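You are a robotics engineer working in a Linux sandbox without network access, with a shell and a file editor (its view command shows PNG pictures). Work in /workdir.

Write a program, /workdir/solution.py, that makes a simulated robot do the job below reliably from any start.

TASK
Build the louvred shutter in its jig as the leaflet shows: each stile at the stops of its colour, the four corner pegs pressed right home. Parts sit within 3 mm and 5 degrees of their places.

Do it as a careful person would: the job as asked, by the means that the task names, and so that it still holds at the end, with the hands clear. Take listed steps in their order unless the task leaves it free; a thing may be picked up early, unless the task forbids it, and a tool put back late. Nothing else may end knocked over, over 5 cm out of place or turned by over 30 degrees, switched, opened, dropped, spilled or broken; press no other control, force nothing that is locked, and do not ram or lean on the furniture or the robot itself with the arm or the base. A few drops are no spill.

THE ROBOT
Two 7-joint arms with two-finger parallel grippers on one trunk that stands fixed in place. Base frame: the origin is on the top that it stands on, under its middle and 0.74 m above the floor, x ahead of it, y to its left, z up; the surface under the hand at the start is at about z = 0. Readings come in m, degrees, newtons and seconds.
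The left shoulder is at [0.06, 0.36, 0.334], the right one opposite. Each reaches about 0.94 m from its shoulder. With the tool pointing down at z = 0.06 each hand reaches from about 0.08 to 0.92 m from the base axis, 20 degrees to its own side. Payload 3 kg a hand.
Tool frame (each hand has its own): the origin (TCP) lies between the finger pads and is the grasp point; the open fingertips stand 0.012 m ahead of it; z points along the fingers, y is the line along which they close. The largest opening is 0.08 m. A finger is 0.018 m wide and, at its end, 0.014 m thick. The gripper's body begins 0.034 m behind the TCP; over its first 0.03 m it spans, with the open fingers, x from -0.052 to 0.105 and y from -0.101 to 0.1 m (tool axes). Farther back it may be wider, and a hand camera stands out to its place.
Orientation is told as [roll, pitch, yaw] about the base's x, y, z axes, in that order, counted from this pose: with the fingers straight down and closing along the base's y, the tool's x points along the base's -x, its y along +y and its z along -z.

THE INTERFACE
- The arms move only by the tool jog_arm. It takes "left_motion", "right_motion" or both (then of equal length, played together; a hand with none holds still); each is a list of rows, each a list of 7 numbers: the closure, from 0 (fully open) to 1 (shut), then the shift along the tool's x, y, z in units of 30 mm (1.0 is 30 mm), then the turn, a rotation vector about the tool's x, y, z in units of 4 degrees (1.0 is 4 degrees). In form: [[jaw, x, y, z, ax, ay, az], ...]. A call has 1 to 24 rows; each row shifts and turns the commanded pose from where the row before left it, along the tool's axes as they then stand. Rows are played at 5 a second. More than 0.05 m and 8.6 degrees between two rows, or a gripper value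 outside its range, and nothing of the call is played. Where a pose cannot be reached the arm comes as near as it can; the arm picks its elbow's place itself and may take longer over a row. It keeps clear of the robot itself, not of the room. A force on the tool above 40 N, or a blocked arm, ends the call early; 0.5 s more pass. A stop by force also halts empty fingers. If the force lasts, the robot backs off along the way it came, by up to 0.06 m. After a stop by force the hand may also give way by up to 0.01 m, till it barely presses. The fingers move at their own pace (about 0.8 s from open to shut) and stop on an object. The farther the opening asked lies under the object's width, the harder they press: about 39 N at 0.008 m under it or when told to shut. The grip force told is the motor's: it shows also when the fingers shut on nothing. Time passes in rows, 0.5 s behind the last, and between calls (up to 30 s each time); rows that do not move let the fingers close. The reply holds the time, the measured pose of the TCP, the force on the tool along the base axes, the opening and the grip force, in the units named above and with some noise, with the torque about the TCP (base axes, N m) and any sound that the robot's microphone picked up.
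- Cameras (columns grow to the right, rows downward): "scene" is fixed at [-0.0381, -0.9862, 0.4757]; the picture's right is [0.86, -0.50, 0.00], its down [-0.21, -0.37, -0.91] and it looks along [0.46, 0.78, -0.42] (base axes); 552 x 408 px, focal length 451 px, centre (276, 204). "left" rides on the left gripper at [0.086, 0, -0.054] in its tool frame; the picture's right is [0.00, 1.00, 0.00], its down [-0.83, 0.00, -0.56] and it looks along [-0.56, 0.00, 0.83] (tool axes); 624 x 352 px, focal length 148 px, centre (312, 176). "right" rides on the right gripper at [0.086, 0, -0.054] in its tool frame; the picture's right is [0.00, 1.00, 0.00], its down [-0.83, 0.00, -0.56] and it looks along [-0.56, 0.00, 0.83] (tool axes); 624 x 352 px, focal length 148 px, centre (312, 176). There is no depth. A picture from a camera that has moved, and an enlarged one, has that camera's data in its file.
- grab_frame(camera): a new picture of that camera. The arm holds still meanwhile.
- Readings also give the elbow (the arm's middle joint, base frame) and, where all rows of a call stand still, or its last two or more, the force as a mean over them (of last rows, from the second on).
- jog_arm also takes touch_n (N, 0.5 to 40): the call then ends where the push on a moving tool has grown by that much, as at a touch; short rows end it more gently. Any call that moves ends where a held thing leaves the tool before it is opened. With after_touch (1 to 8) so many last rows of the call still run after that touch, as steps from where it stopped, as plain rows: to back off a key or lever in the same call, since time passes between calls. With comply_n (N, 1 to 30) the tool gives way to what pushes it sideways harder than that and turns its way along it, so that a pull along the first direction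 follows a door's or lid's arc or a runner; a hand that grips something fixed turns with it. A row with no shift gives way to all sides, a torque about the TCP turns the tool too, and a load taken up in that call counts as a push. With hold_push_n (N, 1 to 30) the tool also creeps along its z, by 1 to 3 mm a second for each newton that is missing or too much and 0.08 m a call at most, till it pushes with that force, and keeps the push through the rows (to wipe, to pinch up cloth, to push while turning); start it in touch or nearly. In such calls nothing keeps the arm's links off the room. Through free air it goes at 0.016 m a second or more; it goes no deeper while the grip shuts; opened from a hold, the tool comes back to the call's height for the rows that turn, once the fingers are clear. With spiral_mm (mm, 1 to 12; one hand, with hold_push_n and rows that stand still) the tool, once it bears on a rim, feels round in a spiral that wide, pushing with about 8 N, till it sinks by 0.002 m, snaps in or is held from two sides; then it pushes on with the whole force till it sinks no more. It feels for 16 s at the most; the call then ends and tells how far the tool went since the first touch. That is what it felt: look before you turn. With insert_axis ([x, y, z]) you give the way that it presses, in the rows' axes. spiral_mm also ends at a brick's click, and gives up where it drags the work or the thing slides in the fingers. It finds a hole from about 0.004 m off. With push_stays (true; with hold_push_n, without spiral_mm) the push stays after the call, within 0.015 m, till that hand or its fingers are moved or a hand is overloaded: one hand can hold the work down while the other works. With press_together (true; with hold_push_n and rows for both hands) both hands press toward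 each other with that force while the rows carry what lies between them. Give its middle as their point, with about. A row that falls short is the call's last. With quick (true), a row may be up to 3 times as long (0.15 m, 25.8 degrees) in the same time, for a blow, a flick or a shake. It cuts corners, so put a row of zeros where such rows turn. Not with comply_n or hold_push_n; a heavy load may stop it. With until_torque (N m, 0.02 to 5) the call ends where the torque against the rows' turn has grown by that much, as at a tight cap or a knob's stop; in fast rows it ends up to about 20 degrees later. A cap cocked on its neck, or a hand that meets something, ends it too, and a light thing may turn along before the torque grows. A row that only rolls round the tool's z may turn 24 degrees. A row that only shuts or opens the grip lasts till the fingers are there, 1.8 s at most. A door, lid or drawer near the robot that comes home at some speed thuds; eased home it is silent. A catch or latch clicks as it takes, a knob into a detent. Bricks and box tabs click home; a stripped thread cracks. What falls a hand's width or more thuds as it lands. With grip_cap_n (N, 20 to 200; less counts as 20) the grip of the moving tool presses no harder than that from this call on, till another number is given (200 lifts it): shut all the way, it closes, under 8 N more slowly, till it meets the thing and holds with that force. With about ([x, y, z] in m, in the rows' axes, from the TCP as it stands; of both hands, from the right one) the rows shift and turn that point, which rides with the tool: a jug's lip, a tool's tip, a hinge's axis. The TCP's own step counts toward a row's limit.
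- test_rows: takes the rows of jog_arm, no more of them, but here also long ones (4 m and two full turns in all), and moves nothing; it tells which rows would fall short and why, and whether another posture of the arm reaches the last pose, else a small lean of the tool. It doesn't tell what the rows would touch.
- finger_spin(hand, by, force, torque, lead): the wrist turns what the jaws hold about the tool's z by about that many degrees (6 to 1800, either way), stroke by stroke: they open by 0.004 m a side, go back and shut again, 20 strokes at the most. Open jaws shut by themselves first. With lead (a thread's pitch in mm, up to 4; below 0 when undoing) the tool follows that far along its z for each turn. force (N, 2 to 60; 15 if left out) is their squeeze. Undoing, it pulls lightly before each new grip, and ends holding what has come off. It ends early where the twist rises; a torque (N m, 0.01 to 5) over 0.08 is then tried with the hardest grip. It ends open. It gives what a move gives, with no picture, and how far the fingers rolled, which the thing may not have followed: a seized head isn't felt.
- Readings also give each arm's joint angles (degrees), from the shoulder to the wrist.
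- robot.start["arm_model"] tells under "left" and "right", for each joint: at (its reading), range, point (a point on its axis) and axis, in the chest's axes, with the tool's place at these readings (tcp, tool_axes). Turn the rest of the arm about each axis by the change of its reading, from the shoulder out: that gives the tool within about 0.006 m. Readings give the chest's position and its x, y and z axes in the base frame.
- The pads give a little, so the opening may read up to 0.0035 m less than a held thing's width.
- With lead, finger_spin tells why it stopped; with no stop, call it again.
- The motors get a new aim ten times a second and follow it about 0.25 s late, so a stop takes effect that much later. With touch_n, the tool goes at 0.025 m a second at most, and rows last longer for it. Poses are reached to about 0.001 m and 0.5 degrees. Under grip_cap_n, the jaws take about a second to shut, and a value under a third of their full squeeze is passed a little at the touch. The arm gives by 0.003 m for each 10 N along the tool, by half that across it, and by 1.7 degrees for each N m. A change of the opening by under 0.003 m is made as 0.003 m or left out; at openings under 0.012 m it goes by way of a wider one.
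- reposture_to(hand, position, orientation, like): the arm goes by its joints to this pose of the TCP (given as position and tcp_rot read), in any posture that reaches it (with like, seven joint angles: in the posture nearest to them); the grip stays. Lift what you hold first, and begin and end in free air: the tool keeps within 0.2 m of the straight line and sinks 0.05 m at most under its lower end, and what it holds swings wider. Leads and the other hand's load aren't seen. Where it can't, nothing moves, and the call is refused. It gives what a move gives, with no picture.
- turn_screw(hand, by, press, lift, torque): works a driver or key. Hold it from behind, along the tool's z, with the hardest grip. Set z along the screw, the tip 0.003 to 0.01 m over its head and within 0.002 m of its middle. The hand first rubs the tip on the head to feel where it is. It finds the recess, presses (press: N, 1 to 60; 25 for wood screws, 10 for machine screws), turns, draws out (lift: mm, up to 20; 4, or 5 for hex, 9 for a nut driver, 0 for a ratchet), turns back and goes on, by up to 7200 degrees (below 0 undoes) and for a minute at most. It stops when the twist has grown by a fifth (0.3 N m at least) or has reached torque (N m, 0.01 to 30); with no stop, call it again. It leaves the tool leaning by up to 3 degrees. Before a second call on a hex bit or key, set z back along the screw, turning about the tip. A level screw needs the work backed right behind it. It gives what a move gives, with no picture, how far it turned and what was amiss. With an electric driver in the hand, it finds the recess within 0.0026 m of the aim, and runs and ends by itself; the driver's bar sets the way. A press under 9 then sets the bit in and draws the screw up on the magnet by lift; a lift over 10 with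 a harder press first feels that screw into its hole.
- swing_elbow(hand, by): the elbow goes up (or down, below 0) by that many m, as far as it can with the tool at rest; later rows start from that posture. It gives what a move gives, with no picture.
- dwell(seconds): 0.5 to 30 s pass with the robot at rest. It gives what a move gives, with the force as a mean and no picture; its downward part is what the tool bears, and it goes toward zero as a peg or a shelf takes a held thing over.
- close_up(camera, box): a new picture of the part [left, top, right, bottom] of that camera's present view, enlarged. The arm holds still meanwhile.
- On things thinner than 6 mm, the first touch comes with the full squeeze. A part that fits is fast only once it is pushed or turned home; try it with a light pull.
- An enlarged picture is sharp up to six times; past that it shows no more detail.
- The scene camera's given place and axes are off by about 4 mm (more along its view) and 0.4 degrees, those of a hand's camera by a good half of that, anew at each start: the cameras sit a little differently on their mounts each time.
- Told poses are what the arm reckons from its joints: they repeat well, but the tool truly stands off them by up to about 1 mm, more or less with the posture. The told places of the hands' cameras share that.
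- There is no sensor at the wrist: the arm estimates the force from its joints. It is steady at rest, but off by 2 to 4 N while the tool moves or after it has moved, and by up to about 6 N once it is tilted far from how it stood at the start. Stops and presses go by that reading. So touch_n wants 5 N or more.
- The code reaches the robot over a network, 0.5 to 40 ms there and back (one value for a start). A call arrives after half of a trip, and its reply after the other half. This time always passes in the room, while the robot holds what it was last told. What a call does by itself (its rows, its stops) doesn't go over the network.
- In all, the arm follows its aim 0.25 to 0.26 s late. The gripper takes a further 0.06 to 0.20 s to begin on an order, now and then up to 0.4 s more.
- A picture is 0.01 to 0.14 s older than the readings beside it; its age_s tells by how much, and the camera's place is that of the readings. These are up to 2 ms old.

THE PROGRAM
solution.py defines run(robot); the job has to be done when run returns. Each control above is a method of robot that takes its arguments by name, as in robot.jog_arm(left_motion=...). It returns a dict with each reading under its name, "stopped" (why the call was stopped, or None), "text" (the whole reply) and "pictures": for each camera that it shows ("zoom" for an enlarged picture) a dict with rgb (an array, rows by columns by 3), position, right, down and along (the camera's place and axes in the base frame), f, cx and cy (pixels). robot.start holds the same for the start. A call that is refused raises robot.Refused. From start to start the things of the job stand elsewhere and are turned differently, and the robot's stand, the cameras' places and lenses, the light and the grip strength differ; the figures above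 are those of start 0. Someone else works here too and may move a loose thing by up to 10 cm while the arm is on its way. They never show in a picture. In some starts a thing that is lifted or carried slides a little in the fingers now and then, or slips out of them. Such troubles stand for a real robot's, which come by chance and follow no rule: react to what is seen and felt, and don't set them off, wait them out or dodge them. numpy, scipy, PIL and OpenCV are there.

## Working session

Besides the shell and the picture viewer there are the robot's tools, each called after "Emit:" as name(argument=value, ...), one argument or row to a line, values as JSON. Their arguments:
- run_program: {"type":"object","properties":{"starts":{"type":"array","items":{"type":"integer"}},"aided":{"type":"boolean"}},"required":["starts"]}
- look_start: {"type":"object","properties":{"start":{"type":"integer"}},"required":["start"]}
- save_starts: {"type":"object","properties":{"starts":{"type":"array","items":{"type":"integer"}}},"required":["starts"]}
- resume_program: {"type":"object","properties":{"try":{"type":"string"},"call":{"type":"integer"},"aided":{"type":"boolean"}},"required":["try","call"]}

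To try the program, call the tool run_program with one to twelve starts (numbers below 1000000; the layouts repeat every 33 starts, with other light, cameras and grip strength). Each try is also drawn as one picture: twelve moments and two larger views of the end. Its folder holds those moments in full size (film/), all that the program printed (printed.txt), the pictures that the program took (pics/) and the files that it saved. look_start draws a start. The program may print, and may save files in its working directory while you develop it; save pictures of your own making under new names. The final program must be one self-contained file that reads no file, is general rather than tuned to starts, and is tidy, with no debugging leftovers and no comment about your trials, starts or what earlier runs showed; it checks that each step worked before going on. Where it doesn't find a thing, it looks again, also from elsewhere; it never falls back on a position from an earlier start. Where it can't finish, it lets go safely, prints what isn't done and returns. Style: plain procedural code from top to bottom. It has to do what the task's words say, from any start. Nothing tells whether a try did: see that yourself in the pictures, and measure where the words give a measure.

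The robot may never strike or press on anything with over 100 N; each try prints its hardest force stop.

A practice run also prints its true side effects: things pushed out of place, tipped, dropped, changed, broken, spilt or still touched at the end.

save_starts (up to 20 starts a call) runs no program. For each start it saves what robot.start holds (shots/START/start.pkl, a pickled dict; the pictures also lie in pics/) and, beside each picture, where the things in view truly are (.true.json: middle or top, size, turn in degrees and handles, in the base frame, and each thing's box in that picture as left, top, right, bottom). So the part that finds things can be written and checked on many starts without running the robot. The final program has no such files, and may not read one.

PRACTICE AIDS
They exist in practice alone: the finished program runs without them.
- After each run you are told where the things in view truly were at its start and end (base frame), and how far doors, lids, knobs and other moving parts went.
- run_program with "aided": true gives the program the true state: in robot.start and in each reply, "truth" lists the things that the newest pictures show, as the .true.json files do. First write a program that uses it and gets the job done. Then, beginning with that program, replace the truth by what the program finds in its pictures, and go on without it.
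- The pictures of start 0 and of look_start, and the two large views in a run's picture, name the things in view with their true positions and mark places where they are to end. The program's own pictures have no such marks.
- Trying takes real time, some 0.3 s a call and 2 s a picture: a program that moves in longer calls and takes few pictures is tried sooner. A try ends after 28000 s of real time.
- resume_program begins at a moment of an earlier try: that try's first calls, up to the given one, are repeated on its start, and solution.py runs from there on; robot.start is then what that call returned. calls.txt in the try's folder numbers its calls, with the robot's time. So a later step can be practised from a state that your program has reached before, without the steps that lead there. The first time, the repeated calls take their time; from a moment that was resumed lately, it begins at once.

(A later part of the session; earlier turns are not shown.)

View /workdir/v/a.png

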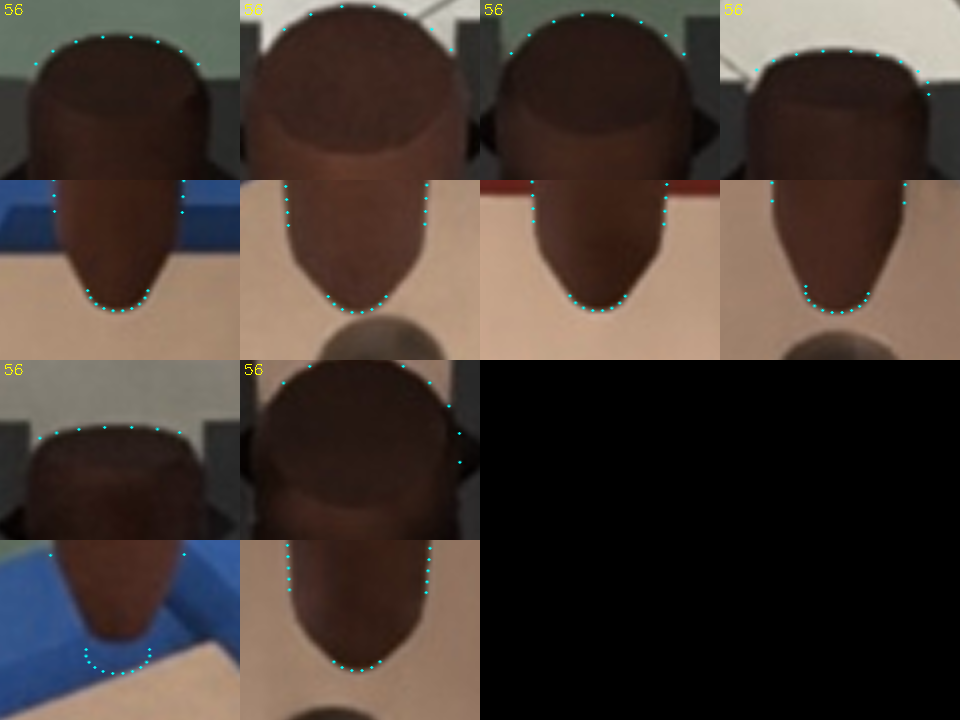

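Emit:
run_program(
  starts=[60,61,62,63,64,65,66,67,68,69,70,71],
)

```text
start 60: the program ran to its end; ended at 1037 s after 621 calls; force stops 1, the hardest at 45 N; side effects: none; picture: runs/035_start60/film.png
truly, at the start (base frame, m): front shutter stile middle [0.461, 0.348, 0.018], turned 4.0 degrees; cover strip middle [0.403, 0.416, 0.005], turned 0.0 degrees; shutter rail middle [0.425, -0.285, 0.023], turned -6.0 degrees; back shutter stile middle [0.358, 0.253, 0.018], turned -1.0 degrees; cover strip middle [0.409, 0.551, 0.005], turned -156.0 degrees; shutter rail middle [0.537, -0.298, 0.023], turned -5.0 degrees; louvre slat middle [0.29, -0.213, 0.023], turned -90.0 degrees; louvre slat middle [0.29, -0.247, 0.023], turned -90.0 degrees; louvre slat middle [0.29, -0.281, 0.023], turned -90.0 degrees; louvre slat middle [0.29, -0.315, 0.023], turned -90.0 degrees; louvre slat middle [0.29, -0.349, 0.023], turned -90.0 degrees; louvre slat middle [0.29, -0.383, 0.023], turned -90.0 degrees; louvre slat middle [0.29, -0.417, 0.023], turned -90.0 degrees; corner peg middle [0.267, -0.485, 0.034], turned -90.0 degrees; corner peg middle [0.309, -0.485, 0.034], turned -90.0 degrees; corner peg middle [0.351, -0.485, 0.034], turned -90.0 degrees
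truly, at the end (base frame, m): front shutter stile middle [0.238, 0.03, 0.03], turned -90.0 degrees; cover strip middle [0.432, 0.03, 0.052], turned -90.0 degrees; shutter rail middle [0.335, 0.18, 0.035], turned 90.0 degrees; back shutter stile middle [0.432, 0.03, 0.03], turned -90.0 degrees; cover strip middle [0.239, 0.03, 0.052], turned 90.0 degrees; shutter rail middle [0.335, -0.12, 0.035], turned -90.0 degrees; louvre slat middle [0.334, 0.132, 0.032], turned -90.0 degrees; louvre slat middle [0.336, 0.1, 0.032], turned -90.0 degrees; louvre slat middle [0.335, 0.068, 0.032], turned -90.0 degrees; louvre slat middle [0.334, 0.036, 0.032], turned -90.0 degrees; louvre slat middle [0.334, 0.004, 0.032], turned -90.0 degrees; louvre slat middle [0.335, -0.028, 0.032], turned -90.0 degrees; louvre slat middle [0.335, -0.06, 0.032], turned -90.0 degrees; corner peg middle [0.239, -0.12, 0.045], turned 115.0 degrees; corner peg middle [0.432, 0.18, 0.045], turned 154.0 degrees; corner peg middle [0.432, -0.12, 0.045], turned -29.0 degrees
The shutter is built.

start 61: the program ran to its end; ended at 2974 s after 1844 calls; force stops 1, the hardest at 51 N; side effects: none; picture: runs/035_start61/film.png
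truly, at the start (base frame, m): front shutter stile middle [0.399, 0.34, 0.018], turned -2.0 degrees; cover strip middle [0.319, 0.409, 0.005], turned -3.0 degrees; shutter rail middle [0.443, -0.315, 0.023], turned 174.0 degrees; back shutter stile middle [0.327, 0.268, 0.018], turned 4.0 degrees; cover strip middle [0.372, 0.553, 0.005], turned 29.0 degrees; shutter rail middle [0.66, -0.317, 0.023], turned -22.0 degrees; louvre slat middle [0.29, -0.213, 0.023], turned -90.0 degrees; louvre slat middle [0.29, -0.247, 0.023], turned -90.0 degrees; louvre slat middle [0.29, -0.281, 0.023], turned -90.0 degrees; louvre slat middle [0.29, -0.315, 0.023], turned -90.0 degrees; louvre slat middle [0.29, -0.349, 0.023], turned -90.0 degrees; louvre slat middle [0.29, -0.383, 0.023], turned -90.0 degrees; louvre slat middle [0.29, -0.417, 0.023], turned -90.0 degrees; corner peg middle [0.309, -0.485, 0.034], turned -90.0 degrees; corner peg middle [0.351, -0.485, 0.034], turned -90.0 degrees; corner peg middle [0.393, -0.485, 0.034], turned -90.0 degrees
truly, at the end (base frame, m): front shutter stile middle [0.238, 0.03, 0.03], turned -90.0 degrees; cover strip middle [0.432, 0.03, 0.052], turned -90.0 degrees; shutter rail middle [0.335, 0.18, 0.035], turned -90.0 degrees; back shutter stile middle [0.432, 0.03, 0.03], turned -90.0 degrees; cover strip middle [0.384, 0.144, 0.063], turned -12.0 degrees; shutter rail middle [0.335, -0.12, 0.035], turned -90.0 degrees; louvre slat middle [0.335, 0.131, 0.032], turned -90.0 degrees; louvre slat middle [0.335, 0.099, 0.032], turned -90.0 degrees; louvre slat middle [0.335, 0.067, 0.032], turned -90.0 degrees; louvre slat middle [0.335, 0.035, 0.032], turned -90.0 degrees; louvre slat middle [0.335, 0.003, 0.032], turned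 -90.0 degrees; louvre slat middle [0.336, -0.029, 0.032], turned -90.0 degrees; louvre slat middle [0.336, -0.061, 0.032], turned -90.0 degrees; corner peg middle [0.481, -0.413, 0.004], turned 84.0 degrees; corner peg middle [0.252, 0.177, 0.068], turned 67.0 degrees; corner peg middle [0.432, 0.18, 0.045], turned 0.0 degrees
Not done: a peg couldn't be brought into its seat. Still to go in: peg, peg, peg

start 62: the program ran to its end; ended at 1011 s after 612 calls; force stops 2, the hardest at 60 N; side effects: none; picture: runs/035_start62/film.png
truly, at the start (base frame, m): front shutter stile middle [0.347, 0.328, 0.018], turned 0.0 degrees; cover strip middle [0.405, 0.574, 0.005], turned -177.0 degrees; shutter rail middle [0.439, -0.338, 0.023], turned -3.0 degrees; back shutter stile middle [0.298, 0.251, 0.018], turned -176.0 degrees; cover strip middle [0.292, 0.455, 0.005], turned -21.0 degrees; shutter rail middle [0.551, -0.352, 0.023], turned -173.0 degrees; louvre slat middle [0.29, -0.213, 0.023], turned -90.0 degrees; louvre slat middle [0.29, -0.247, 0.023], turned -90.0 degrees; louvre slat middle [0.29, -0.281, 0.023], turned -90.0 degrees; louvre slat middle [0.29, -0.315, 0.023], turned -90.0 degrees; louvre slat middle [0.29, -0.349, 0.023], turned -90.0 degrees; louvre slat middle [0.29, -0.383, 0.023], turned -90.0 degrees; louvre slat middle [0.29, -0.417, 0.023], turned -90.0 degrees; corner peg middle [0.309, -0.485, 0.034], turned -90.0 degrees; corner peg middle [0.351, -0.485, 0.034], turned -90.0 degrees; corner peg middle [0.393, -0.485, 0.034], turned -90.0 degrees
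truly, at the end (base frame, m): front shutter stile middle [0.238, 0.03, 0.03], turned -90.0 degrees; cover strip middle [0.239, 0.03, 0.052], turned 90.0 degrees; shutter rail middle [0.335, 0.18, 0.035], turned 90.0 degrees; back shutter stile middle [0.432, 0.03, 0.03], turned -90.0 degrees; cover strip middle [0.432, 0.03, 0.052], turned -90.0 degrees; shutter rail middle [0.335, -0.12, 0.035], turned 90.0 degrees; louvre slat middle [0.335, 0.132, 0.032], turned -90.0 degrees; louvre slat middle [0.335, 0.1, 0.032], turned -90.0 degrees; louvre slat middle [0.335, 0.068, 0.032], turned -90.0 degrees; louvre slat middle [0.335, 0.036, 0.032], turned -90.0 degrees; louvre slat middle [0.334, 0.004, 0.032], turned -90.0 degrees; louvre slat middle [0.335, -0.028, 0.032], turned -90.0 degrees; louvre slat middle [0.334, -0.06, 0.032], turned -90.0 degrees; corner peg middle [0.238, -0.119, 0.045], turned -31.0 degrees; corner peg middle [0.433, 0.18, 0.045], turned -1.0 degrees; corner peg middle [0.432, -0.12, 0.045], turned -30.0 degrees
The shutter is built.

start 63: the program ran to its end; ended at 1035 s after 635 calls; force stops 0; side effects: none; picture: runs/035_start63/film.png
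truly, at the start (base frame, m): front shutter stile middle [0.323, 0.347, 0.018], turned -1.0 degrees; cover strip middle [0.333, 0.413, 0.005], turned 3.0 degrees; shutter rail middle [0.44, -0.296, 0.023], turned 14.0 degrees; back shutter stile middle [0.363, 0.271, 0.018], turned 6.0 degrees; cover strip middle [0.319, 0.533, 0.005], turned 159.0 degrees; shutter rail middle [0.545, -0.344, 0.023], turned -169.0 degrees; louvre slat middle [0.29, -0.213, 0.023], turned -90.0 degrees; louvre slat middle [0.29, -0.247, 0.023], turned -90.0 degrees; louvre slat middle [0.29, -0.281, 0.023], turned -90.0 degrees; louvre slat middle [0.29, -0.315, 0.023], turned -90.0 degrees; louvre slat middle [0.29, -0.349, 0.023], turned -90.0 degrees; louvre slat middle [0.29, -0.383, 0.023], turned -90.0 degrees; louvre slat middle [0.29, -0.417, 0.023], turned -90.0 degrees; corner peg middle [0.267, -0.485, 0.034], turned -90.0 degrees; corner peg middle [0.309, -0.485, 0.034], turned -90.0 degrees; corner peg middle [0.351, -0.485, 0.034], turned -90.0 degrees
truly, at the end (base frame, m): front shutter stile middle [0.238, 0.03, 0.03], turned -90.0 degrees; cover strip middle [0.432, 0.03, 0.052], turned -90.0 degrees; shutter rail middle [0.335, 0.18, 0.035], turned 90.0 degrees; back shutter stile middle [0.432, 0.03, 0.03], turned -90.0 degrees; cover strip middle [0.239, 0.03, 0.052], turned 90.0 degrees; shutter rail middle [0.335, -0.12, 0.035], turned 90.0 degrees; louvre slat middle [0.336, 0.132, 0.032], turned -90.0 degrees; louvre slat middle [0.335, 0.1, 0.032], turned -90.0 degrees; louvre slat middle [0.335, 0.068, 0.032], turned -90.0 degrees; louvre slat middle [0.334, 0.036, 0.032], turned -90.0 degrees; louvre slat middle [0.335, 0.004, 0.032], turned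 -90.0 degrees; louvre slat middle [0.335, -0.028, 0.032], turned -90.0 degrees; louvre slat middle [0.336, -0.06, 0.032], turned -90.0 degrees; corner peg middle [0.238, -0.12, 0.045], turned -17.0 degrees; corner peg middle [0.432, 0.18, 0.045], turned 18.0 degrees; corner peg middle [0.432, -0.119, 0.045], turned -31.0 degrees
The shutter is built.

start 64: the program ran to its end; ended at 1200 s after 687 calls; force stops 2, the hardest at 47 N; side effects: none; picture: runs/035_start64/film.png
truly, at the start (base frame, m): front shutter stile middle [0.408, 0.339, 0.018], turned 0.0 degrees; cover strip middle [0.371, 0.413, 0.005], turned -1.0 degrees; shutter rail middle [0.421, -0.319, 0.023], turned 4.0 degrees; back shutter stile middle [0.403, 0.275, 0.018], turned 3.0 degrees; cover strip middle [0.381, 0.515, 0.005], turned 7.0 degrees; shutter rail middle [0.646, -0.442, 0.023], turned 24.0 degrees; louvre slat middle [0.29, -0.213, 0.023], turned -90.0 degrees; louvre slat middle [0.29, -0.247, 0.023], turned -90.0 degrees; louvre slat middle [0.29, -0.281, 0.023], turned -90.0 degrees; louvre slat middle [0.29, -0.315, 0.023], turned -90.0 degrees; louvre slat middle [0.29, -0.349, 0.023], turned -90.0 degrees; louvre slat middle [0.29, -0.383, 0.023], turned -90.0 degrees; louvre slat middle [0.29, -0.417, 0.023], turned -90.0 degrees; corner peg middle [0.351, -0.485, 0.034], turned -90.0 degrees; corner peg middle [0.393, -0.485, 0.034], turned -90.0 degrees; shutter leaflet middle [0.603, -0.008, 0.133], turned -97.0 degrees
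truly, at the end (base frame, m): front shutter stile middle [0.238, 0.03, 0.03], turned -90.0 degrees; cover strip middle [0.432, 0.03, 0.052], turned -90.0 degrees; shutter rail middle [0.335, 0.18, 0.035], turned 90.0 degrees; back shutter stile middle [0.432, 0.03, 0.03], turned -90.0 degrees; cover strip middle [0.239, 0.03, 0.052], turned -90.0 degrees; shutter rail middle [0.335, -0.12, 0.035], turned 90.0 degrees; louvre slat middle [0.334, 0.132, 0.032], turned -90.0 degrees; louvre slat middle [0.335, 0.1, 0.032], turned -90.0 degrees; louvre slat middle [0.335, 0.068, 0.032], turned -90.0 degrees; louvre slat middle [0.334, 0.036, 0.032], turned -90.0 degrees; louvre slat middle [0.335, 0.004, 0.032], turned -90.0 degrees; louvre slat middle [0.335, -0.028, 0.032], turned -90.0 degrees; louvre slat middle [0.336, -0.06, 0.032], turned -90.0 degrees; corner peg middle [0.238, -0.119, 0.045], turned 45.0 degrees; corner peg middle [0.433, 0.181, 0.045], turned -1.0 degrees; corner peg middle [0.432, -0.119, 0.045], turned -65.0 degrees
The shutter is built.

start 65: the program ran to its end; ended at 1016 s after 614 calls; force stops 2, the hardest at 50 N; side effects: none; picture: runs/035_start65/film.png
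truly, at the start (base frame, m): front shutter stile middle [0.387, 0.341, 0.018], turned -4.0 degrees; cover strip middle [0.357, 0.41, 0.005], turned 0.0 degrees; shutter rail middle [0.643, -0.318, 0.023], turned 25.0 degrees; back shutter stile middle [0.319, 0.25, 0.018], turned -1.0 degrees; cover strip middle [0.537, 0.525, 0.005], turned 159.0 degrees; shutter rail middle [0.476, -0.27, 0.023], turned 164.0 degrees; louvre slat middle [0.29, -0.213, 0.023], turned -90.0 degrees; louvre slat middle [0.29, -0.247, 0.023], turned -90.0 degrees; louvre slat middle [0.29, -0.281, 0.023], turned -90.0 degrees; louvre slat middle [0.29, -0.315, 0.023], turned -90.0 degrees; louvre slat middle [0.29, -0.349, 0.023], turned -90.0 degrees; louvre slat middle [0.29, -0.383, 0.023], turned -90.0 degrees; louvre slat middle [0.29, -0.417, 0.023], turned -90.0 degrees; corner peg middle [0.267, -0.485, 0.034], turned -90.0 degrees; corner peg middle [0.309, -0.485, 0.034], turned -90.0 degrees; shutter leaflet middle [0.654, 0.05, 0.133], turned -90.0 degrees
truly, at the end (base frame, m): front shutter stile middle [0.238, 0.03, 0.03], turned -90.0 degrees; cover strip middle [0.432, 0.03, 0.052], turned -90.0 degrees; shutter rail middle [0.335, -0.12, 0.035], turned -90.0 degrees; back shutter stile middle [0.432, 0.03, 0.03], turned -90.0 degrees; cover strip middle [0.238, 0.03, 0.052], turned 90.0 degrees; shutter rail middle [0.335, 0.18, 0.035], turned -90.0 degrees; louvre slat middle [0.335, 0.132, 0.032], turned -90.0 degrees; louvre slat middle [0.335, 0.1, 0.032], turned -90.0 degrees; louvre slat middle [0.335, 0.068, 0.032], turned -90.0 degrees; louvre slat middle [0.334, 0.036, 0.032], turned -90.0 degrees; louvre slat middle [0.336, 0.004, 0.032], turned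 -90.0 degrees; louvre slat middle [0.335, -0.028, 0.032], turned -90.0 degrees; louvre slat middle [0.335, -0.06, 0.032], turned -90.0 degrees; corner peg middle [0.238, -0.119, 0.045], turned 15.0 degrees; corner peg middle [0.433, 0.181, 0.045], turned 0.0 degrees; corner peg middle [0.432, -0.12, 0.045], turned -30.0 degrees
The shutter is built.

start 66: the program ran to its end; ended at 1007 s after 608 calls; force stops 1, the hardest at 52 N; side effects: none; picture: runs/035_start66/film.png
truly, at the start (base frame, m): front shutter stile middle [0.34, 0.339, 0.018], turned 2.0 degrees; cover strip middle [0.372, 0.414, 0.005], turned -3.0 degrees; shutter rail middle [0.575, -0.397, 0.023], turned 51.0 degrees; back shutter stile middle [0.318, 0.262, 0.018], turned 0.0 degrees; cover strip middle [0.403, 0.502, 0.005], turned 5.0 degrees; shutter rail middle [0.251, -0.56, 0.023], turned 94.0 degrees; louvre slat middle [0.29, -0.213, 0.023], turned -90.0 degrees; louvre slat middle [0.29, -0.247, 0.023], turned -90.0 degrees; louvre slat middle [0.29, -0.281, 0.023], turned -90.0 degrees; louvre slat middle [0.29, -0.315, 0.023], turned -90.0 degrees; louvre slat middle [0.29, -0.349, 0.023], turned -90.0 degrees; louvre slat middle [0.29, -0.383, 0.023], turned -90.0 degrees; louvre slat middle [0.29, -0.417, 0.023], turned -90.0 degrees; corner peg middle [0.309, -0.485, 0.034], turned -90.0 degrees; corner peg middle [0.351, -0.485, 0.034], turned -90.0 degrees; corner peg middle [0.393, -0.485, 0.034], turned -90.0 degrees
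truly, at the end (base frame, m): front shutter stile middle [0.238, 0.03, 0.03], turned -90.0 degrees; cover strip middle [0.432, 0.03, 0.052], turned -90.0 degrees; shutter rail middle [0.335, 0.18, 0.035], turned -90.0 degrees; back shutter stile middle [0.432, 0.03, 0.03], turned -90.0 degrees; cover strip middle [0.239, 0.03, 0.052], turned -90.0 degrees; shutter rail middle [0.335, -0.12, 0.035], turned 90.0 degrees; louvre slat middle [0.335, 0.132, 0.032], turned -90.0 degrees; louvre slat middle [0.335, 0.1, 0.032], turned -90.0 degrees; louvre slat middle [0.335, 0.068, 0.032], turned -90.0 degrees; louvre slat middle [0.335, 0.036, 0.032], turned -90.0 degrees; louvre slat middle [0.335, 0.004, 0.032], turned -90.0 degrees; louvre slat middle [0.335, -0.028, 0.032], turned -90.0 degrees; louvre slat middle [0.336, -0.06, 0.032], turned -90.0 degrees; corner peg middle [0.238, -0.12, 0.044], turned -30.0 degrees; corner peg middle [0.433, 0.18, 0.045], turned 0.0 degrees; corner peg middle [0.432, -0.119, 0.045], turned -50.0 degrees
The shutter is built.

start 67: the program ran to its end; ended at 1043 s after 608 calls; force stops 0; side effects: none; picture: runs/035_start67/film.png
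truly, at the start (base frame, m): front shutter stile middle [0.351, 0.343, 0.018], turned -3.0 degrees; cover strip middle [0.38, 0.405, 0.005], turned 0.0 degrees; shutter rail middle [0.432, -0.294, 0.023], turned 0.0 degrees; back shutter stile middle [0.456, 0.266, 0.018], turned -3.0 degrees; cover strip middle [0.451, 0.532, 0.005], turned -17.0 degrees; shutter rail middle [0.6, -0.383, 0.023], turned -103.0 degrees; louvre slat middle [0.29, -0.213, 0.023], turned -90.0 degrees; louvre slat middle [0.29, -0.247, 0.023], turned -90.0 degrees; louvre slat middle [0.29, -0.281, 0.023], turned -90.0 degrees; louvre slat middle [0.29, -0.315, 0.023], turned -90.0 degrees; louvre slat middle [0.29, -0.349, 0.023], turned -90.0 degrees; louvre slat middle [0.29, -0.383, 0.023], turned -90.0 degrees; louvre slat middle [0.29, -0.417, 0.023], turned -90.0 degrees; corner peg middle [0.267, -0.485, 0.034], turned -90.0 degrees; corner peg middle [0.309, -0.485, 0.034], turned -90.0 degrees; corner peg middle [0.351, -0.485, 0.034], turned -90.0 degrees
truly, at the end (base frame, m): front shutter stile middle [0.238, 0.03, 0.03], turned -90.0 degrees; cover strip middle [0.432, 0.03, 0.052], turned -90.0 degrees; shutter rail middle [0.335, 0.18, 0.035], turned 90.0 degrees; back shutter stile middle [0.432, 0.03, 0.03], turned -90.0 degrees; cover strip middle [0.239, 0.03, 0.052], turned -90.0 degrees; shutter rail middle [0.335, -0.12, 0.035], turned -90.0 degrees; louvre slat middle [0.335, 0.132, 0.032], turned -90.0 degrees; louvre slat middle [0.336, 0.1, 0.032], turned -90.0 degrees; louvre slat middle [0.334, 0.068, 0.032], turned -90.0 degrees; louvre slat middle [0.336, 0.036, 0.032], turned -90.0 degrees; louvre slat middle [0.336, 0.004, 0.032], turned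 -90.0 degrees; louvre slat middle [0.335, -0.028, 0.032], turned -90.0 degrees; louvre slat middle [0.335, -0.06, 0.032], turned -90.0 degrees; corner peg middle [0.238, -0.12, 0.045], turned 0.0 degrees; corner peg middle [0.238, 0.18, 0.045], turned 0.0 degrees; corner peg middle [0.432, 0.18, 0.045], turned 120.0 degrees
The shutter is built.

start 68: the program ran to its end; ended at 988 s after 609 calls; force stops 1, the hardest at 40 N; side effects: none; picture: runs/035_start68/film.png
truly, at the start (base frame, m): front shutter stile middle [0.387, 0.352, 0.018], turned -3.0 degrees; cover strip middle [0.368, 0.427, 0.005], turned 1.0 degrees; shutter rail middle [0.449, -0.308, 0.023], turned -7.0 degrees; back shutter stile middle [0.333, 0.281, 0.018], turned 3.0 degrees; cover strip middle [0.482, 0.565, 0.005], turned -171.0 degrees; shutter rail middle [0.571, -0.347, 0.023], turned -18.0 degrees; louvre slat middle [0.29, -0.213, 0.023], turned -90.0 degrees; louvre slat middle [0.29, -0.247, 0.023], turned -90.0 degrees; louvre slat middle [0.29, -0.281, 0.023], turned -90.0 degrees; louvre slat middle [0.29, -0.315, 0.023], turned -90.0 degrees; louvre slat middle [0.29, -0.349, 0.023], turned -90.0 degrees; louvre slat middle [0.29, -0.383, 0.023], turned -90.0 degrees; louvre slat middle [0.29, -0.417, 0.023], turned -90.0 degrees; corner peg middle [0.309, -0.485, 0.034], turned -90.0 degrees; corner peg middle [0.351, -0.485, 0.034], turned -90.0 degrees; corner peg middle [0.393, -0.485, 0.034], turned -90.0 degrees
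truly, at the end (base frame, m): front shutter stile middle [0.238, 0.03, 0.03], turned -90.0 degrees; cover strip middle [0.432, 0.03, 0.052], turned -90.0 degrees; shutter rail middle [0.335, 0.18, 0.035], turned 90.0 degrees; back shutter stile middle [0.432, 0.03, 0.03], turned -90.0 degrees; cover strip middle [0.238, 0.03, 0.052], turned 90.0 degrees; shutter rail middle [0.335, -0.12, 0.035], turned -90.0 degrees; louvre slat middle [0.335, 0.132, 0.032], turned -90.0 degrees; louvre slat middle [0.336, 0.1, 0.032], turned -90.0 degrees; louvre slat middle [0.336, 0.068, 0.032], turned -90.0 degrees; louvre slat middle [0.335, 0.036, 0.032], turned -90.0 degrees; louvre slat middle [0.335, 0.004, 0.032], turned -90.0 degrees; louvre slat middle [0.334, -0.028, 0.032], turned -90.0 degrees; louvre slat middle [0.335, -0.06, 0.032], turned -90.0 degrees; corner peg middle [0.237, -0.12, 0.044], turned -22.0 degrees; corner peg middle [0.238, 0.18, 0.045], turned 0.0 degrees; corner peg middle [0.432, 0.181, 0.045], turned 109.0 degrees
The shutter is built.

start 69: the program ran to its end; ended at 1000 s after 600 calls; force stops 1, the hardest at 40 N; side effects: none; picture: runs/035_start69/film.png
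truly, at the start (base frame, m): front shutter stile middle [0.386, 0.335, 0.018], turned 1.0 degrees; cover strip middle [0.303, 0.393, 0.005], turned 0.0 degrees; shutter rail middle [0.422, -0.335, 0.023], turned 175.0 degrees; back shutter stile middle [0.314, 0.25, 0.018], turned 0.0 degrees; cover strip middle [0.498, 0.49, 0.005], turned 177.0 degrees; shutter rail middle [0.567, -0.333, 0.023], turned 40.0 degrees; louvre slat middle [0.29, -0.213, 0.023], turned -90.0 degrees; louvre slat middle [0.29, -0.247, 0.023], turned -90.0 degrees; louvre slat middle [0.29, -0.281, 0.023], turned -90.0 degrees; louvre slat middle [0.29, -0.315, 0.023], turned -90.0 degrees; louvre slat middle [0.29, -0.349, 0.023], turned -90.0 degrees; louvre slat middle [0.29, -0.383, 0.023], turned -90.0 degrees; louvre slat middle [0.29, -0.417, 0.023], turned -90.0 degrees; corner peg middle [0.267, -0.485, 0.034], turned -90.0 degrees; corner peg middle [0.309, -0.485, 0.034], turned -90.0 degrees; corner peg middle [0.351, -0.485, 0.034], turned -90.0 degrees
truly, at the end (base frame, m): front shutter stile middle [0.238, 0.03, 0.03], turned -90.0 degrees; cover strip middle [0.432, 0.03, 0.052], turned -90.0 degrees; shutter rail middle [0.335, 0.18, 0.035], turned -90.0 degrees; back shutter stile middle [0.432, 0.03, 0.03], turned -90.0 degrees; cover strip middle [0.239, 0.03, 0.052], turned 90.0 degrees; shutter rail middle [0.335, -0.12, 0.035], turned 90.0 degrees; louvre slat middle [0.335, 0.132, 0.032], turned -90.0 degrees; louvre slat middle [0.335, 0.1, 0.032], turned -90.0 degrees; louvre slat middle [0.335, 0.068, 0.032], turned -90.0 degrees; louvre slat middle [0.335, 0.036, 0.032], turned -90.0 degrees; louvre slat middle [0.335, 0.004, 0.032], turned -90.0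 degrees; louvre slat middle [0.335, -0.028, 0.032], turned -90.0 degrees; louvre slat middle [0.335, -0.06, 0.032], turned -90.0 degrees; corner peg middle [0.239, -0.12, 0.045], turned 2.0 degrees; corner peg middle [0.432, 0.18, 0.045], turned 0.0 degrees; corner peg middle [0.432, -0.119, 0.045], turned -30.0 degrees
The shutter is built.

start 70: the program ran to its end; ended at 1057 s after 627 calls; force stops 0; side effects: none; picture: runs/035_start70/film.png
truly, at the start (base frame, m): front shutter stile middle [0.314, 0.344, 0.018], turned 2.0 degrees; cover strip middle [0.339, 0.406, 0.005], turned 1.0 degrees; shutter rail middle [0.448, -0.335, 0.023], turned -2.0 degrees; back shutter stile middle [0.276, 0.262, 0.018], turned -2.0 degrees; cover strip middle [0.414, 0.49, 0.005], turned -173.0 degrees; shutter rail middle [0.351, -0.571, 0.023], turned 112.0 degrees; louvre slat middle [0.29, -0.213, 0.023], turned -90.0 degrees; louvre slat middle [0.29, -0.247, 0.023], turned -90.0 degrees; louvre slat middle [0.29, -0.281, 0.023], turned -90.0 degrees; louvre slat middle [0.29, -0.315, 0.023], turned -90.0 degrees; louvre slat middle [0.29, -0.349, 0.023], turned -90.0 degrees; louvre slat middle [0.29, -0.383, 0.023], turned -90.0 degrees; louvre slat middle [0.29, -0.417, 0.023], turned -90.0 degrees; corner peg middle [0.267, -0.485, 0.034], turned -90.0 degrees; corner peg middle [0.309, -0.485, 0.034], turned -90.0 degrees; corner peg middle [0.351, -0.485, 0.034], turned -90.0 degrees
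truly, at the end (base frame, m): front shutter stile middle [0.238, 0.03, 0.03], turned -90.0 degrees; cover strip middle [0.432, 0.03, 0.052], turned -90.0 degrees; shutter rail middle [0.335, 0.18, 0.035], turned 90.0 degrees; back shutter stile middle [0.432, 0.03, 0.03], turned -90.0 degrees; cover strip middle [0.239, 0.03, 0.052], turned 90.0 degrees; shutter rail middle [0.335, -0.12, 0.035], turned 90.0 degrees; louvre slat middle [0.335, 0.132, 0.032], turned -90.0 degrees; louvre slat middle [0.335, 0.1, 0.032], turned -90.0 degrees; louvre slat middle [0.336, 0.068, 0.032], turned -90.0 degrees; louvre slat middle [0.335, 0.036, 0.032], turned -90.0 degrees; louvre slat middle [0.335, 0.004, 0.032], turned -90.0 degrees; louvre slat middle [0.335, -0.028, 0.032], turned -90.0 degrees; louvre slat middle [0.335, -0.06, 0.032], turned -90.0 degrees; corner peg middle [0.239, -0.12, 0.045], turned 6.0 degrees; corner peg middle [0.432, 0.18, 0.045], turned -102.0 degrees; corner peg middle [0.432, -0.12, 0.044], turned 1.0 degrees
The shutter is built.

start 71: the program ran to its end; ended at 1323 s after 741 calls; force stops 1, the hardest at 40 N; side effects: none; picture: runs/035_start71/film.png
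truly, at the start (base frame, m): front shutter stile middle [0.37, 0.345, 0.018], turned 0.0 degrees; cover strip middle [0.474, 0.467, 0.005], turned -1.0 degrees; shutter rail middle [0.432, -0.28, 0.023], turned 7.0 degrees; back shutter stile middle [0.346, 0.252, 0.018], turned 3.0 degrees; cover strip middle [0.207, 0.56, 0.005], turned 170.0 degrees; shutter rail middle [0.551, -0.287, 0.023], turned -3.0 degrees; louvre slat middle [0.29, -0.213, 0.023], turned -90.0 degrees; louvre slat middle [0.29, -0.247, 0.023], turned -90.0 degrees; louvre slat middle [0.29, -0.281, 0.023], turned -90.0 degrees; louvre slat middle [0.29, -0.315, 0.023], turned -90.0 degrees; louvre slat middle [0.29, -0.349, 0.023], turned -90.0 degrees; louvre slat middle [0.29, -0.383, 0.023], turned -90.0 degrees; louvre slat middle [0.29, -0.417, 0.023], turned -90.0 degrees; corner peg middle [0.309, -0.485, 0.034], turned -90.0 degrees; corner peg middle [0.351, -0.485, 0.034], turned -90.0 degrees; corner peg middle [0.393, -0.485, 0.034], turned -90.0 degrees
truly, at the end (base frame, m): front shutter stile middle [0.238, 0.03, 0.03], turned -90.0 degrees; cover strip middle [0.432, 0.03, 0.052], turned -90.0 degrees; shutter rail middle [0.335, 0.18, 0.035], turned 90.0 degrees; back shutter stile middle [0.432, 0.03, 0.03], turned -90.0 degrees; cover strip middle [0.237, 0.031, 0.059], turned 90.0 degrees; shutter rail middle [0.335, -0.12, 0.035], turned -90.0 degrees; louvre slat middle [0.335, 0.132, 0.032], turned -90.0 degrees; louvre slat middle [0.335, 0.1, 0.032], turned -90.0 degrees; louvre slat middle [0.335, 0.068, 0.032], turned -90.0 degrees; louvre slat middle [0.334, 0.036, 0.032], turned -90.0 degrees; louvre slat middle [0.335, 0.004, 0.032], turned -90.0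 degrees; louvre slat middle [0.335, -0.028, 0.032], turned -90.0 degrees; louvre slat middle [0.336, -0.06, 0.032], turned -90.0 degrees; corner peg middle [0.267, -0.485, 0.034], turned -90.0 degrees; corner peg middle [0.24, 0.187, 0.067], turned -8.0 degrees; corner peg middle [0.432, 0.18, 0.045], turned -113.0 degrees
Not done: a peg couldn't be brought into its seat. Still to go in: peg, peg, peg
```

```bash
cd /workdir; python3 dev/sum2.py 035; grep -n '>place\|>install\|press_peg\|>pick' runs/035_start71/out.txt | tail -12; grep -n '>place\|>install\|press_peg\|>pick' runs/035_start61/out.txt | sed -n 38,70p
```

```text
== runs/035_start60
  [2]@182 p c@211 c@217 OK
  [3]@229 pickX@232 p OK
  [8]@368 p c@388 OK
  [12]@470 p c@489 OK
  [14]@533 p 40N@563 OK
== runs/035_start61
  [2]@169 40N@179 p OK
  [12]@443 p c@462 OK
  [14]@506 p press_pegX@534 press_pegX@539 press_pegX@543 f116(241 167 68 13 32 -56|0.59) f117(241 167 68 23 24 -33|0.49) pickX@569 f123(241 167 68 11 31 -57|0.57) f124(240 167 67 22 25 -35|0.50) pickX@593 f130(241 167 68 10 31 -60|0.66) f131(241 167 67 22 25 -35|0.55) pickX@616 f137(241 166 68 6 30 -66|0.57) f138(240 167 68 -18 -27 137|0.45) pickX@641 f144(241 167 68 10 31 -60|0.63) f145(241 167 68 24 23 -30|0.52) pickX@664 f151(256 166 74 180 -25 -90|0.63) f152(261 139 26 -6 -29 -71|0.23) p c@733 c@739 c@745 c@749 c@755 c@761 c@767 c@775 c@781 c@787 c@793 c@801 c@807 c@813 c@819 c@824 c@830 c@ FAILED
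== runs/035_start62
  [0]@92 p c@120 c@121 OK
  [11]@423 p c@444 OK
  [12]@455 p c@475 OK
  [13]@486 p 40N@520 OK
  [16]@583 p 40N@610 OK
== runs/035_start63
  [2]@186 p c@216 c@222 OK
  [16]@584 DROP@592 pickX@592 f131(267 -485 2 0 1 -15|0.87) f132(268 -485 4 0 -0 -1|0.88) p OK
== runs/035_start64
  [2]@163 p c@191 OK
  [11]@422 p c@443 OK
  [12]@454 DROP@464 pickX@464 f93(380 516 -0 1 -0 6|0.79) f94(380 515 0 0 -0 6|0.93) p OK
  [13]@502 p 40N@537 OK
  [14]@538 p DROP@549 placeX@549 f102(426 -340 5 93 -89 157|0.92) f103(426 -340 4 10 -90 -121|0.86) 40N@571 p p c@595 c@601 c@607 OK
== runs/035_start65
  [0]@101 pickX@105 p OK
  [11]@431 p c@450 OK
  [12]@461 p c@481 OK
  [13]@492 p 40N@522 OK
  [16]@585 p 40N@612 OK
== runs/035_start66
  [2]@166 p c@196 OK
  [12]@452 p c@472 c@478 OK
  [15]@547 p 40N@576 OK
== runs/035_start67
  [2]@164 p c@195 OK
  [12]@446 p c@463 OK
  [13]@468 pickX@473 f120(351 -486 3 -0 -0 18|0.67) f121(351 -485 3 -0 -1 34|0.52) p OK
== runs/035_start68
  [2]@172 p c@202 OK
  [12]@457 pickX@460 p OK
  [13]@488 p 40N@517 OK
== runs/035_start69
  [11]@418 p c@438 OK
  [12]@449 p c@466 OK
  [14]@509 p 40N@539 OK
== runs/035_start70
  [0]@95 pickX@99 p OK
  [1]@139 p DROP@149 placeX@149 f43(351 205 32 9 -10 -44|0.93) f44(351 204 32 9 -10 -44|0.94) p OK
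  [12]@471 p c@488 OK
== runs/035_start71
  [1]@128 p c@156 OK
  [12]@438 p c@459 OK
  [14]@506 p 40N@526 press_pegX@535 press_pegX@542 press_pegX@548 f103(239 188 68 7 15 89|0.51) f104(239 187 63 12 12 112|0.38) f107(|0.00) f107(|0.00) f107(269 6 98 -180 -28 112|0.55) f108(268 5 100 -180 -28 112|0.28) f109(|0.00) f109(|0.00) f109(412 -86 57 150 -89 -151|0.67) f110(413 -86 55 -112 -90 112|0.35) f111(|0.00) f111(|0.00) f111(|0.00) f111(|0.00) f111(240 195 121 180 -6 -83|0.58) f112(243 196 114 180 -10 -110|0.42) f113(|0.00) FAILED
599:482 789s   >place  right peg[349.4 -484.3 50.1 -0.0 0.0 0.0] [97.0 150.0 15.0 0.0 0.0 0.0] [0.0 0.0 0.0 0.0 0.0 90.0]
609:493 813s   >press_peg  right [97.0 150.0 15.0 0.0 0.0 0.0]
626:506 835s   <press_peg True
628:506 835s  >install  14
631:506 835s   >pick  right peg[308.5 -485.6 4.0 0.0 0.0 0.0] [0.0 0.0 51.8 0.0 12.0 0.0]
642:516 854s   >place  right peg[308.5 -485.6 49.7 0.0 0.0 0.0] [-97.0 150.0 15.0 0.0 0.0 0.0] [0.0 0.0 0.0 0.0 0.0 90.0]
653:528 880s   >press_peg  right [-97.0 150.0 15.0 0.0 0.0 0.0]
663:535 894s   <press_peg False
664:535 894s   >press_peg  right [-97.0 150.0 15.0 0.0 0.0 0.0]
673:542 907s   <press_peg False
674:542 907s   >press_peg  right [-97.0 150.0 15.0 0.0 0.0 0.0]
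682:548 919s   <press_peg False
565:443 705s   >pick  left cover strip[372.8 553.1 0.3 0.0 -0.0 29.1] [0.0 0.0 14.0 0.0 0.0 0.0]
576:453 723s   >place  left cover strip[372.7 552.9 49.2 0.0 0.0 29.1] [-97.0 0.0 47.0 0.0 0.0 -90.0] [0.0 0.0 0.0 0.0 0.0 0.0]
592:473 755s  >install  13
595:473 755s   >pick  right peg[351.5 -484.9 4.0 -0.0 0.0 0.0] [0.0 0.0 51.0 0.0 0.0 0.0]
609:483 774s   >place  right peg[350.6 -485.2 49.5 0.0 0.0 0.0] [97.0 150.0 15.0 0.0 0.0 0.0] [0.0 0.0 0.0 0.0 0.0 90.0]
619:494 798s   >press_peg  right [97.0 150.0 15.0 0.0 0.0 0.0]
635:506 819s   <press_peg True
637:506 819s  >install  14
640:506 819s   >pick  right peg[309.6 -484.8 4.0 -0.0 -0.0 0.0] [0.0 0.0 51.8 0.0 12.0 0.0]
651:516 838s   >place  right peg[308.3 -485.5 49.7 -0.4 0.3 0.1] [-97.0 150.0 15.0 0.0 0.0 0.0] [0.0 0.0 0.0 0.0 0.0 90.0]
661:523 858s   >press_peg  right [-97.0 150.0 15.0 0.0 0.0 0.0]
675:534 876s   <press_peg False
676:534 876s   >press_peg  right [-97.0 150.0 15.0 0.0 0.0 0.0]
683:539 887s   <press_peg False
684:539 887s   >press_peg  right [-97.0 150.0 15.0 0.0 0.0 0.0]
691:543 897s   <press_peg False
714:561 943s   >pick  left peg[240.7 167.3 67.8 23.2 24.4 -33.0] [0.0 0.0 52.2 0.0 18.0 -30.0]
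748:585 993s   >pick  left peg[240.5 167.3 67.3 21.9 24.8 -34.7] [0.0 0.0 52.2 0.0 18.0 -60.0]
782:609 1045s   >pick  left peg[240.6 167.2 67.3 21.6 24.9 -35.2] [0.0 0.0 52.2 0.0 18.0 0.0]
816:632 1094s   >pick  left peg[240.5 167.2 67.6 -18.4 -27.3 137.4] [0.0 0.0 52.2 -0.0 18.0 90.0]
850:657 1148s   >pick  left peg[240.7 167.3 67.9 23.8 22.8 -30.0] [0.0 0.0 52.2 0.0 18.0 30.0]
921:718 1257s   >pick  right peg[393.4 -484.8 4.0 -0.0 0.0 0.0] [0.0 0.0 51.0 0.0 0.0 0.0]
935:728 1276s   >place  right peg[393.2 -485.4 50.2 0.0 0.0 0.0] [-97.0 150.0 15.0 0.0 0.0 0.0] [0.0 0.0 0.0 0.0 0.0 90.0]
1082:908 1543s   >pick  right peg[267.8 -484.8 4.0 -0.0 -0.0 0.0] [0.0 0.0 52.5 0.0 22.0 0.0]
1096:918 1562s   >place  right peg[266.6 -484.6 48.8 -0.0 0.0 0.0] [-97.0 150.0 15.0 0.0 0.0 0.0] [0.0 0.0 0.0 0.0 0.0 90.0]
1234:1069 1788s   >pick  right peg[394.2 -484.3 4.0 -0.0 -0.0 -0.0] [0.0 0.0 51.0 0.0 0.0 0.0]
1248:1079 1807s   >place  right peg[392.7 -484.3 49.1 0.0 -0.1 0.0] [-97.0 150.0 15.0 0.0 0.0 0.0] [0.0 0.0 0.0 0.0 0.0 90.0]
1388:1232 2032s   >pick  right peg[393.8 -484.6 4.0 0.0 0.0 0.0] [0.0 0.0 51.0 0.0 0.0 0.0]
1402:1242 2050s   >place  right peg[392.4 -485.4 50.5 0.0 0.0 -0.0] [-97.0 150.0 15.0 0.0 0.0 0.0] [0.0 0.0 0.0 0.0 0.0 90.0]
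1541:1392 2273s   >pick  right peg[394.8 -484.6 4.0 0.0 -0.0 0.0] [0.0 0.0 51.0 0.0 0.0 0.0]
1555:1402 2292s   >place  right peg[393.7 -484.9 49.9 0.0 0.0 -0.0] [-97.0 150.0 15.0 0.0 0.0 0.0] [0.0 0.0 0.0 0.0 0.0 90.0]
1756:1597 2574s   >pick  right peg[477.3 -406.7 4.0 -0.0 -0.0 0.0] [0.0 0.0 51.0 0.0 0.0 0.0]
1838:1662 2674s   >pick  right peg[482.3 -411.6 4.0 -0.0 0.0 0.0] [0.0 0.0 51.0 0.0 0.0 30.0]
```

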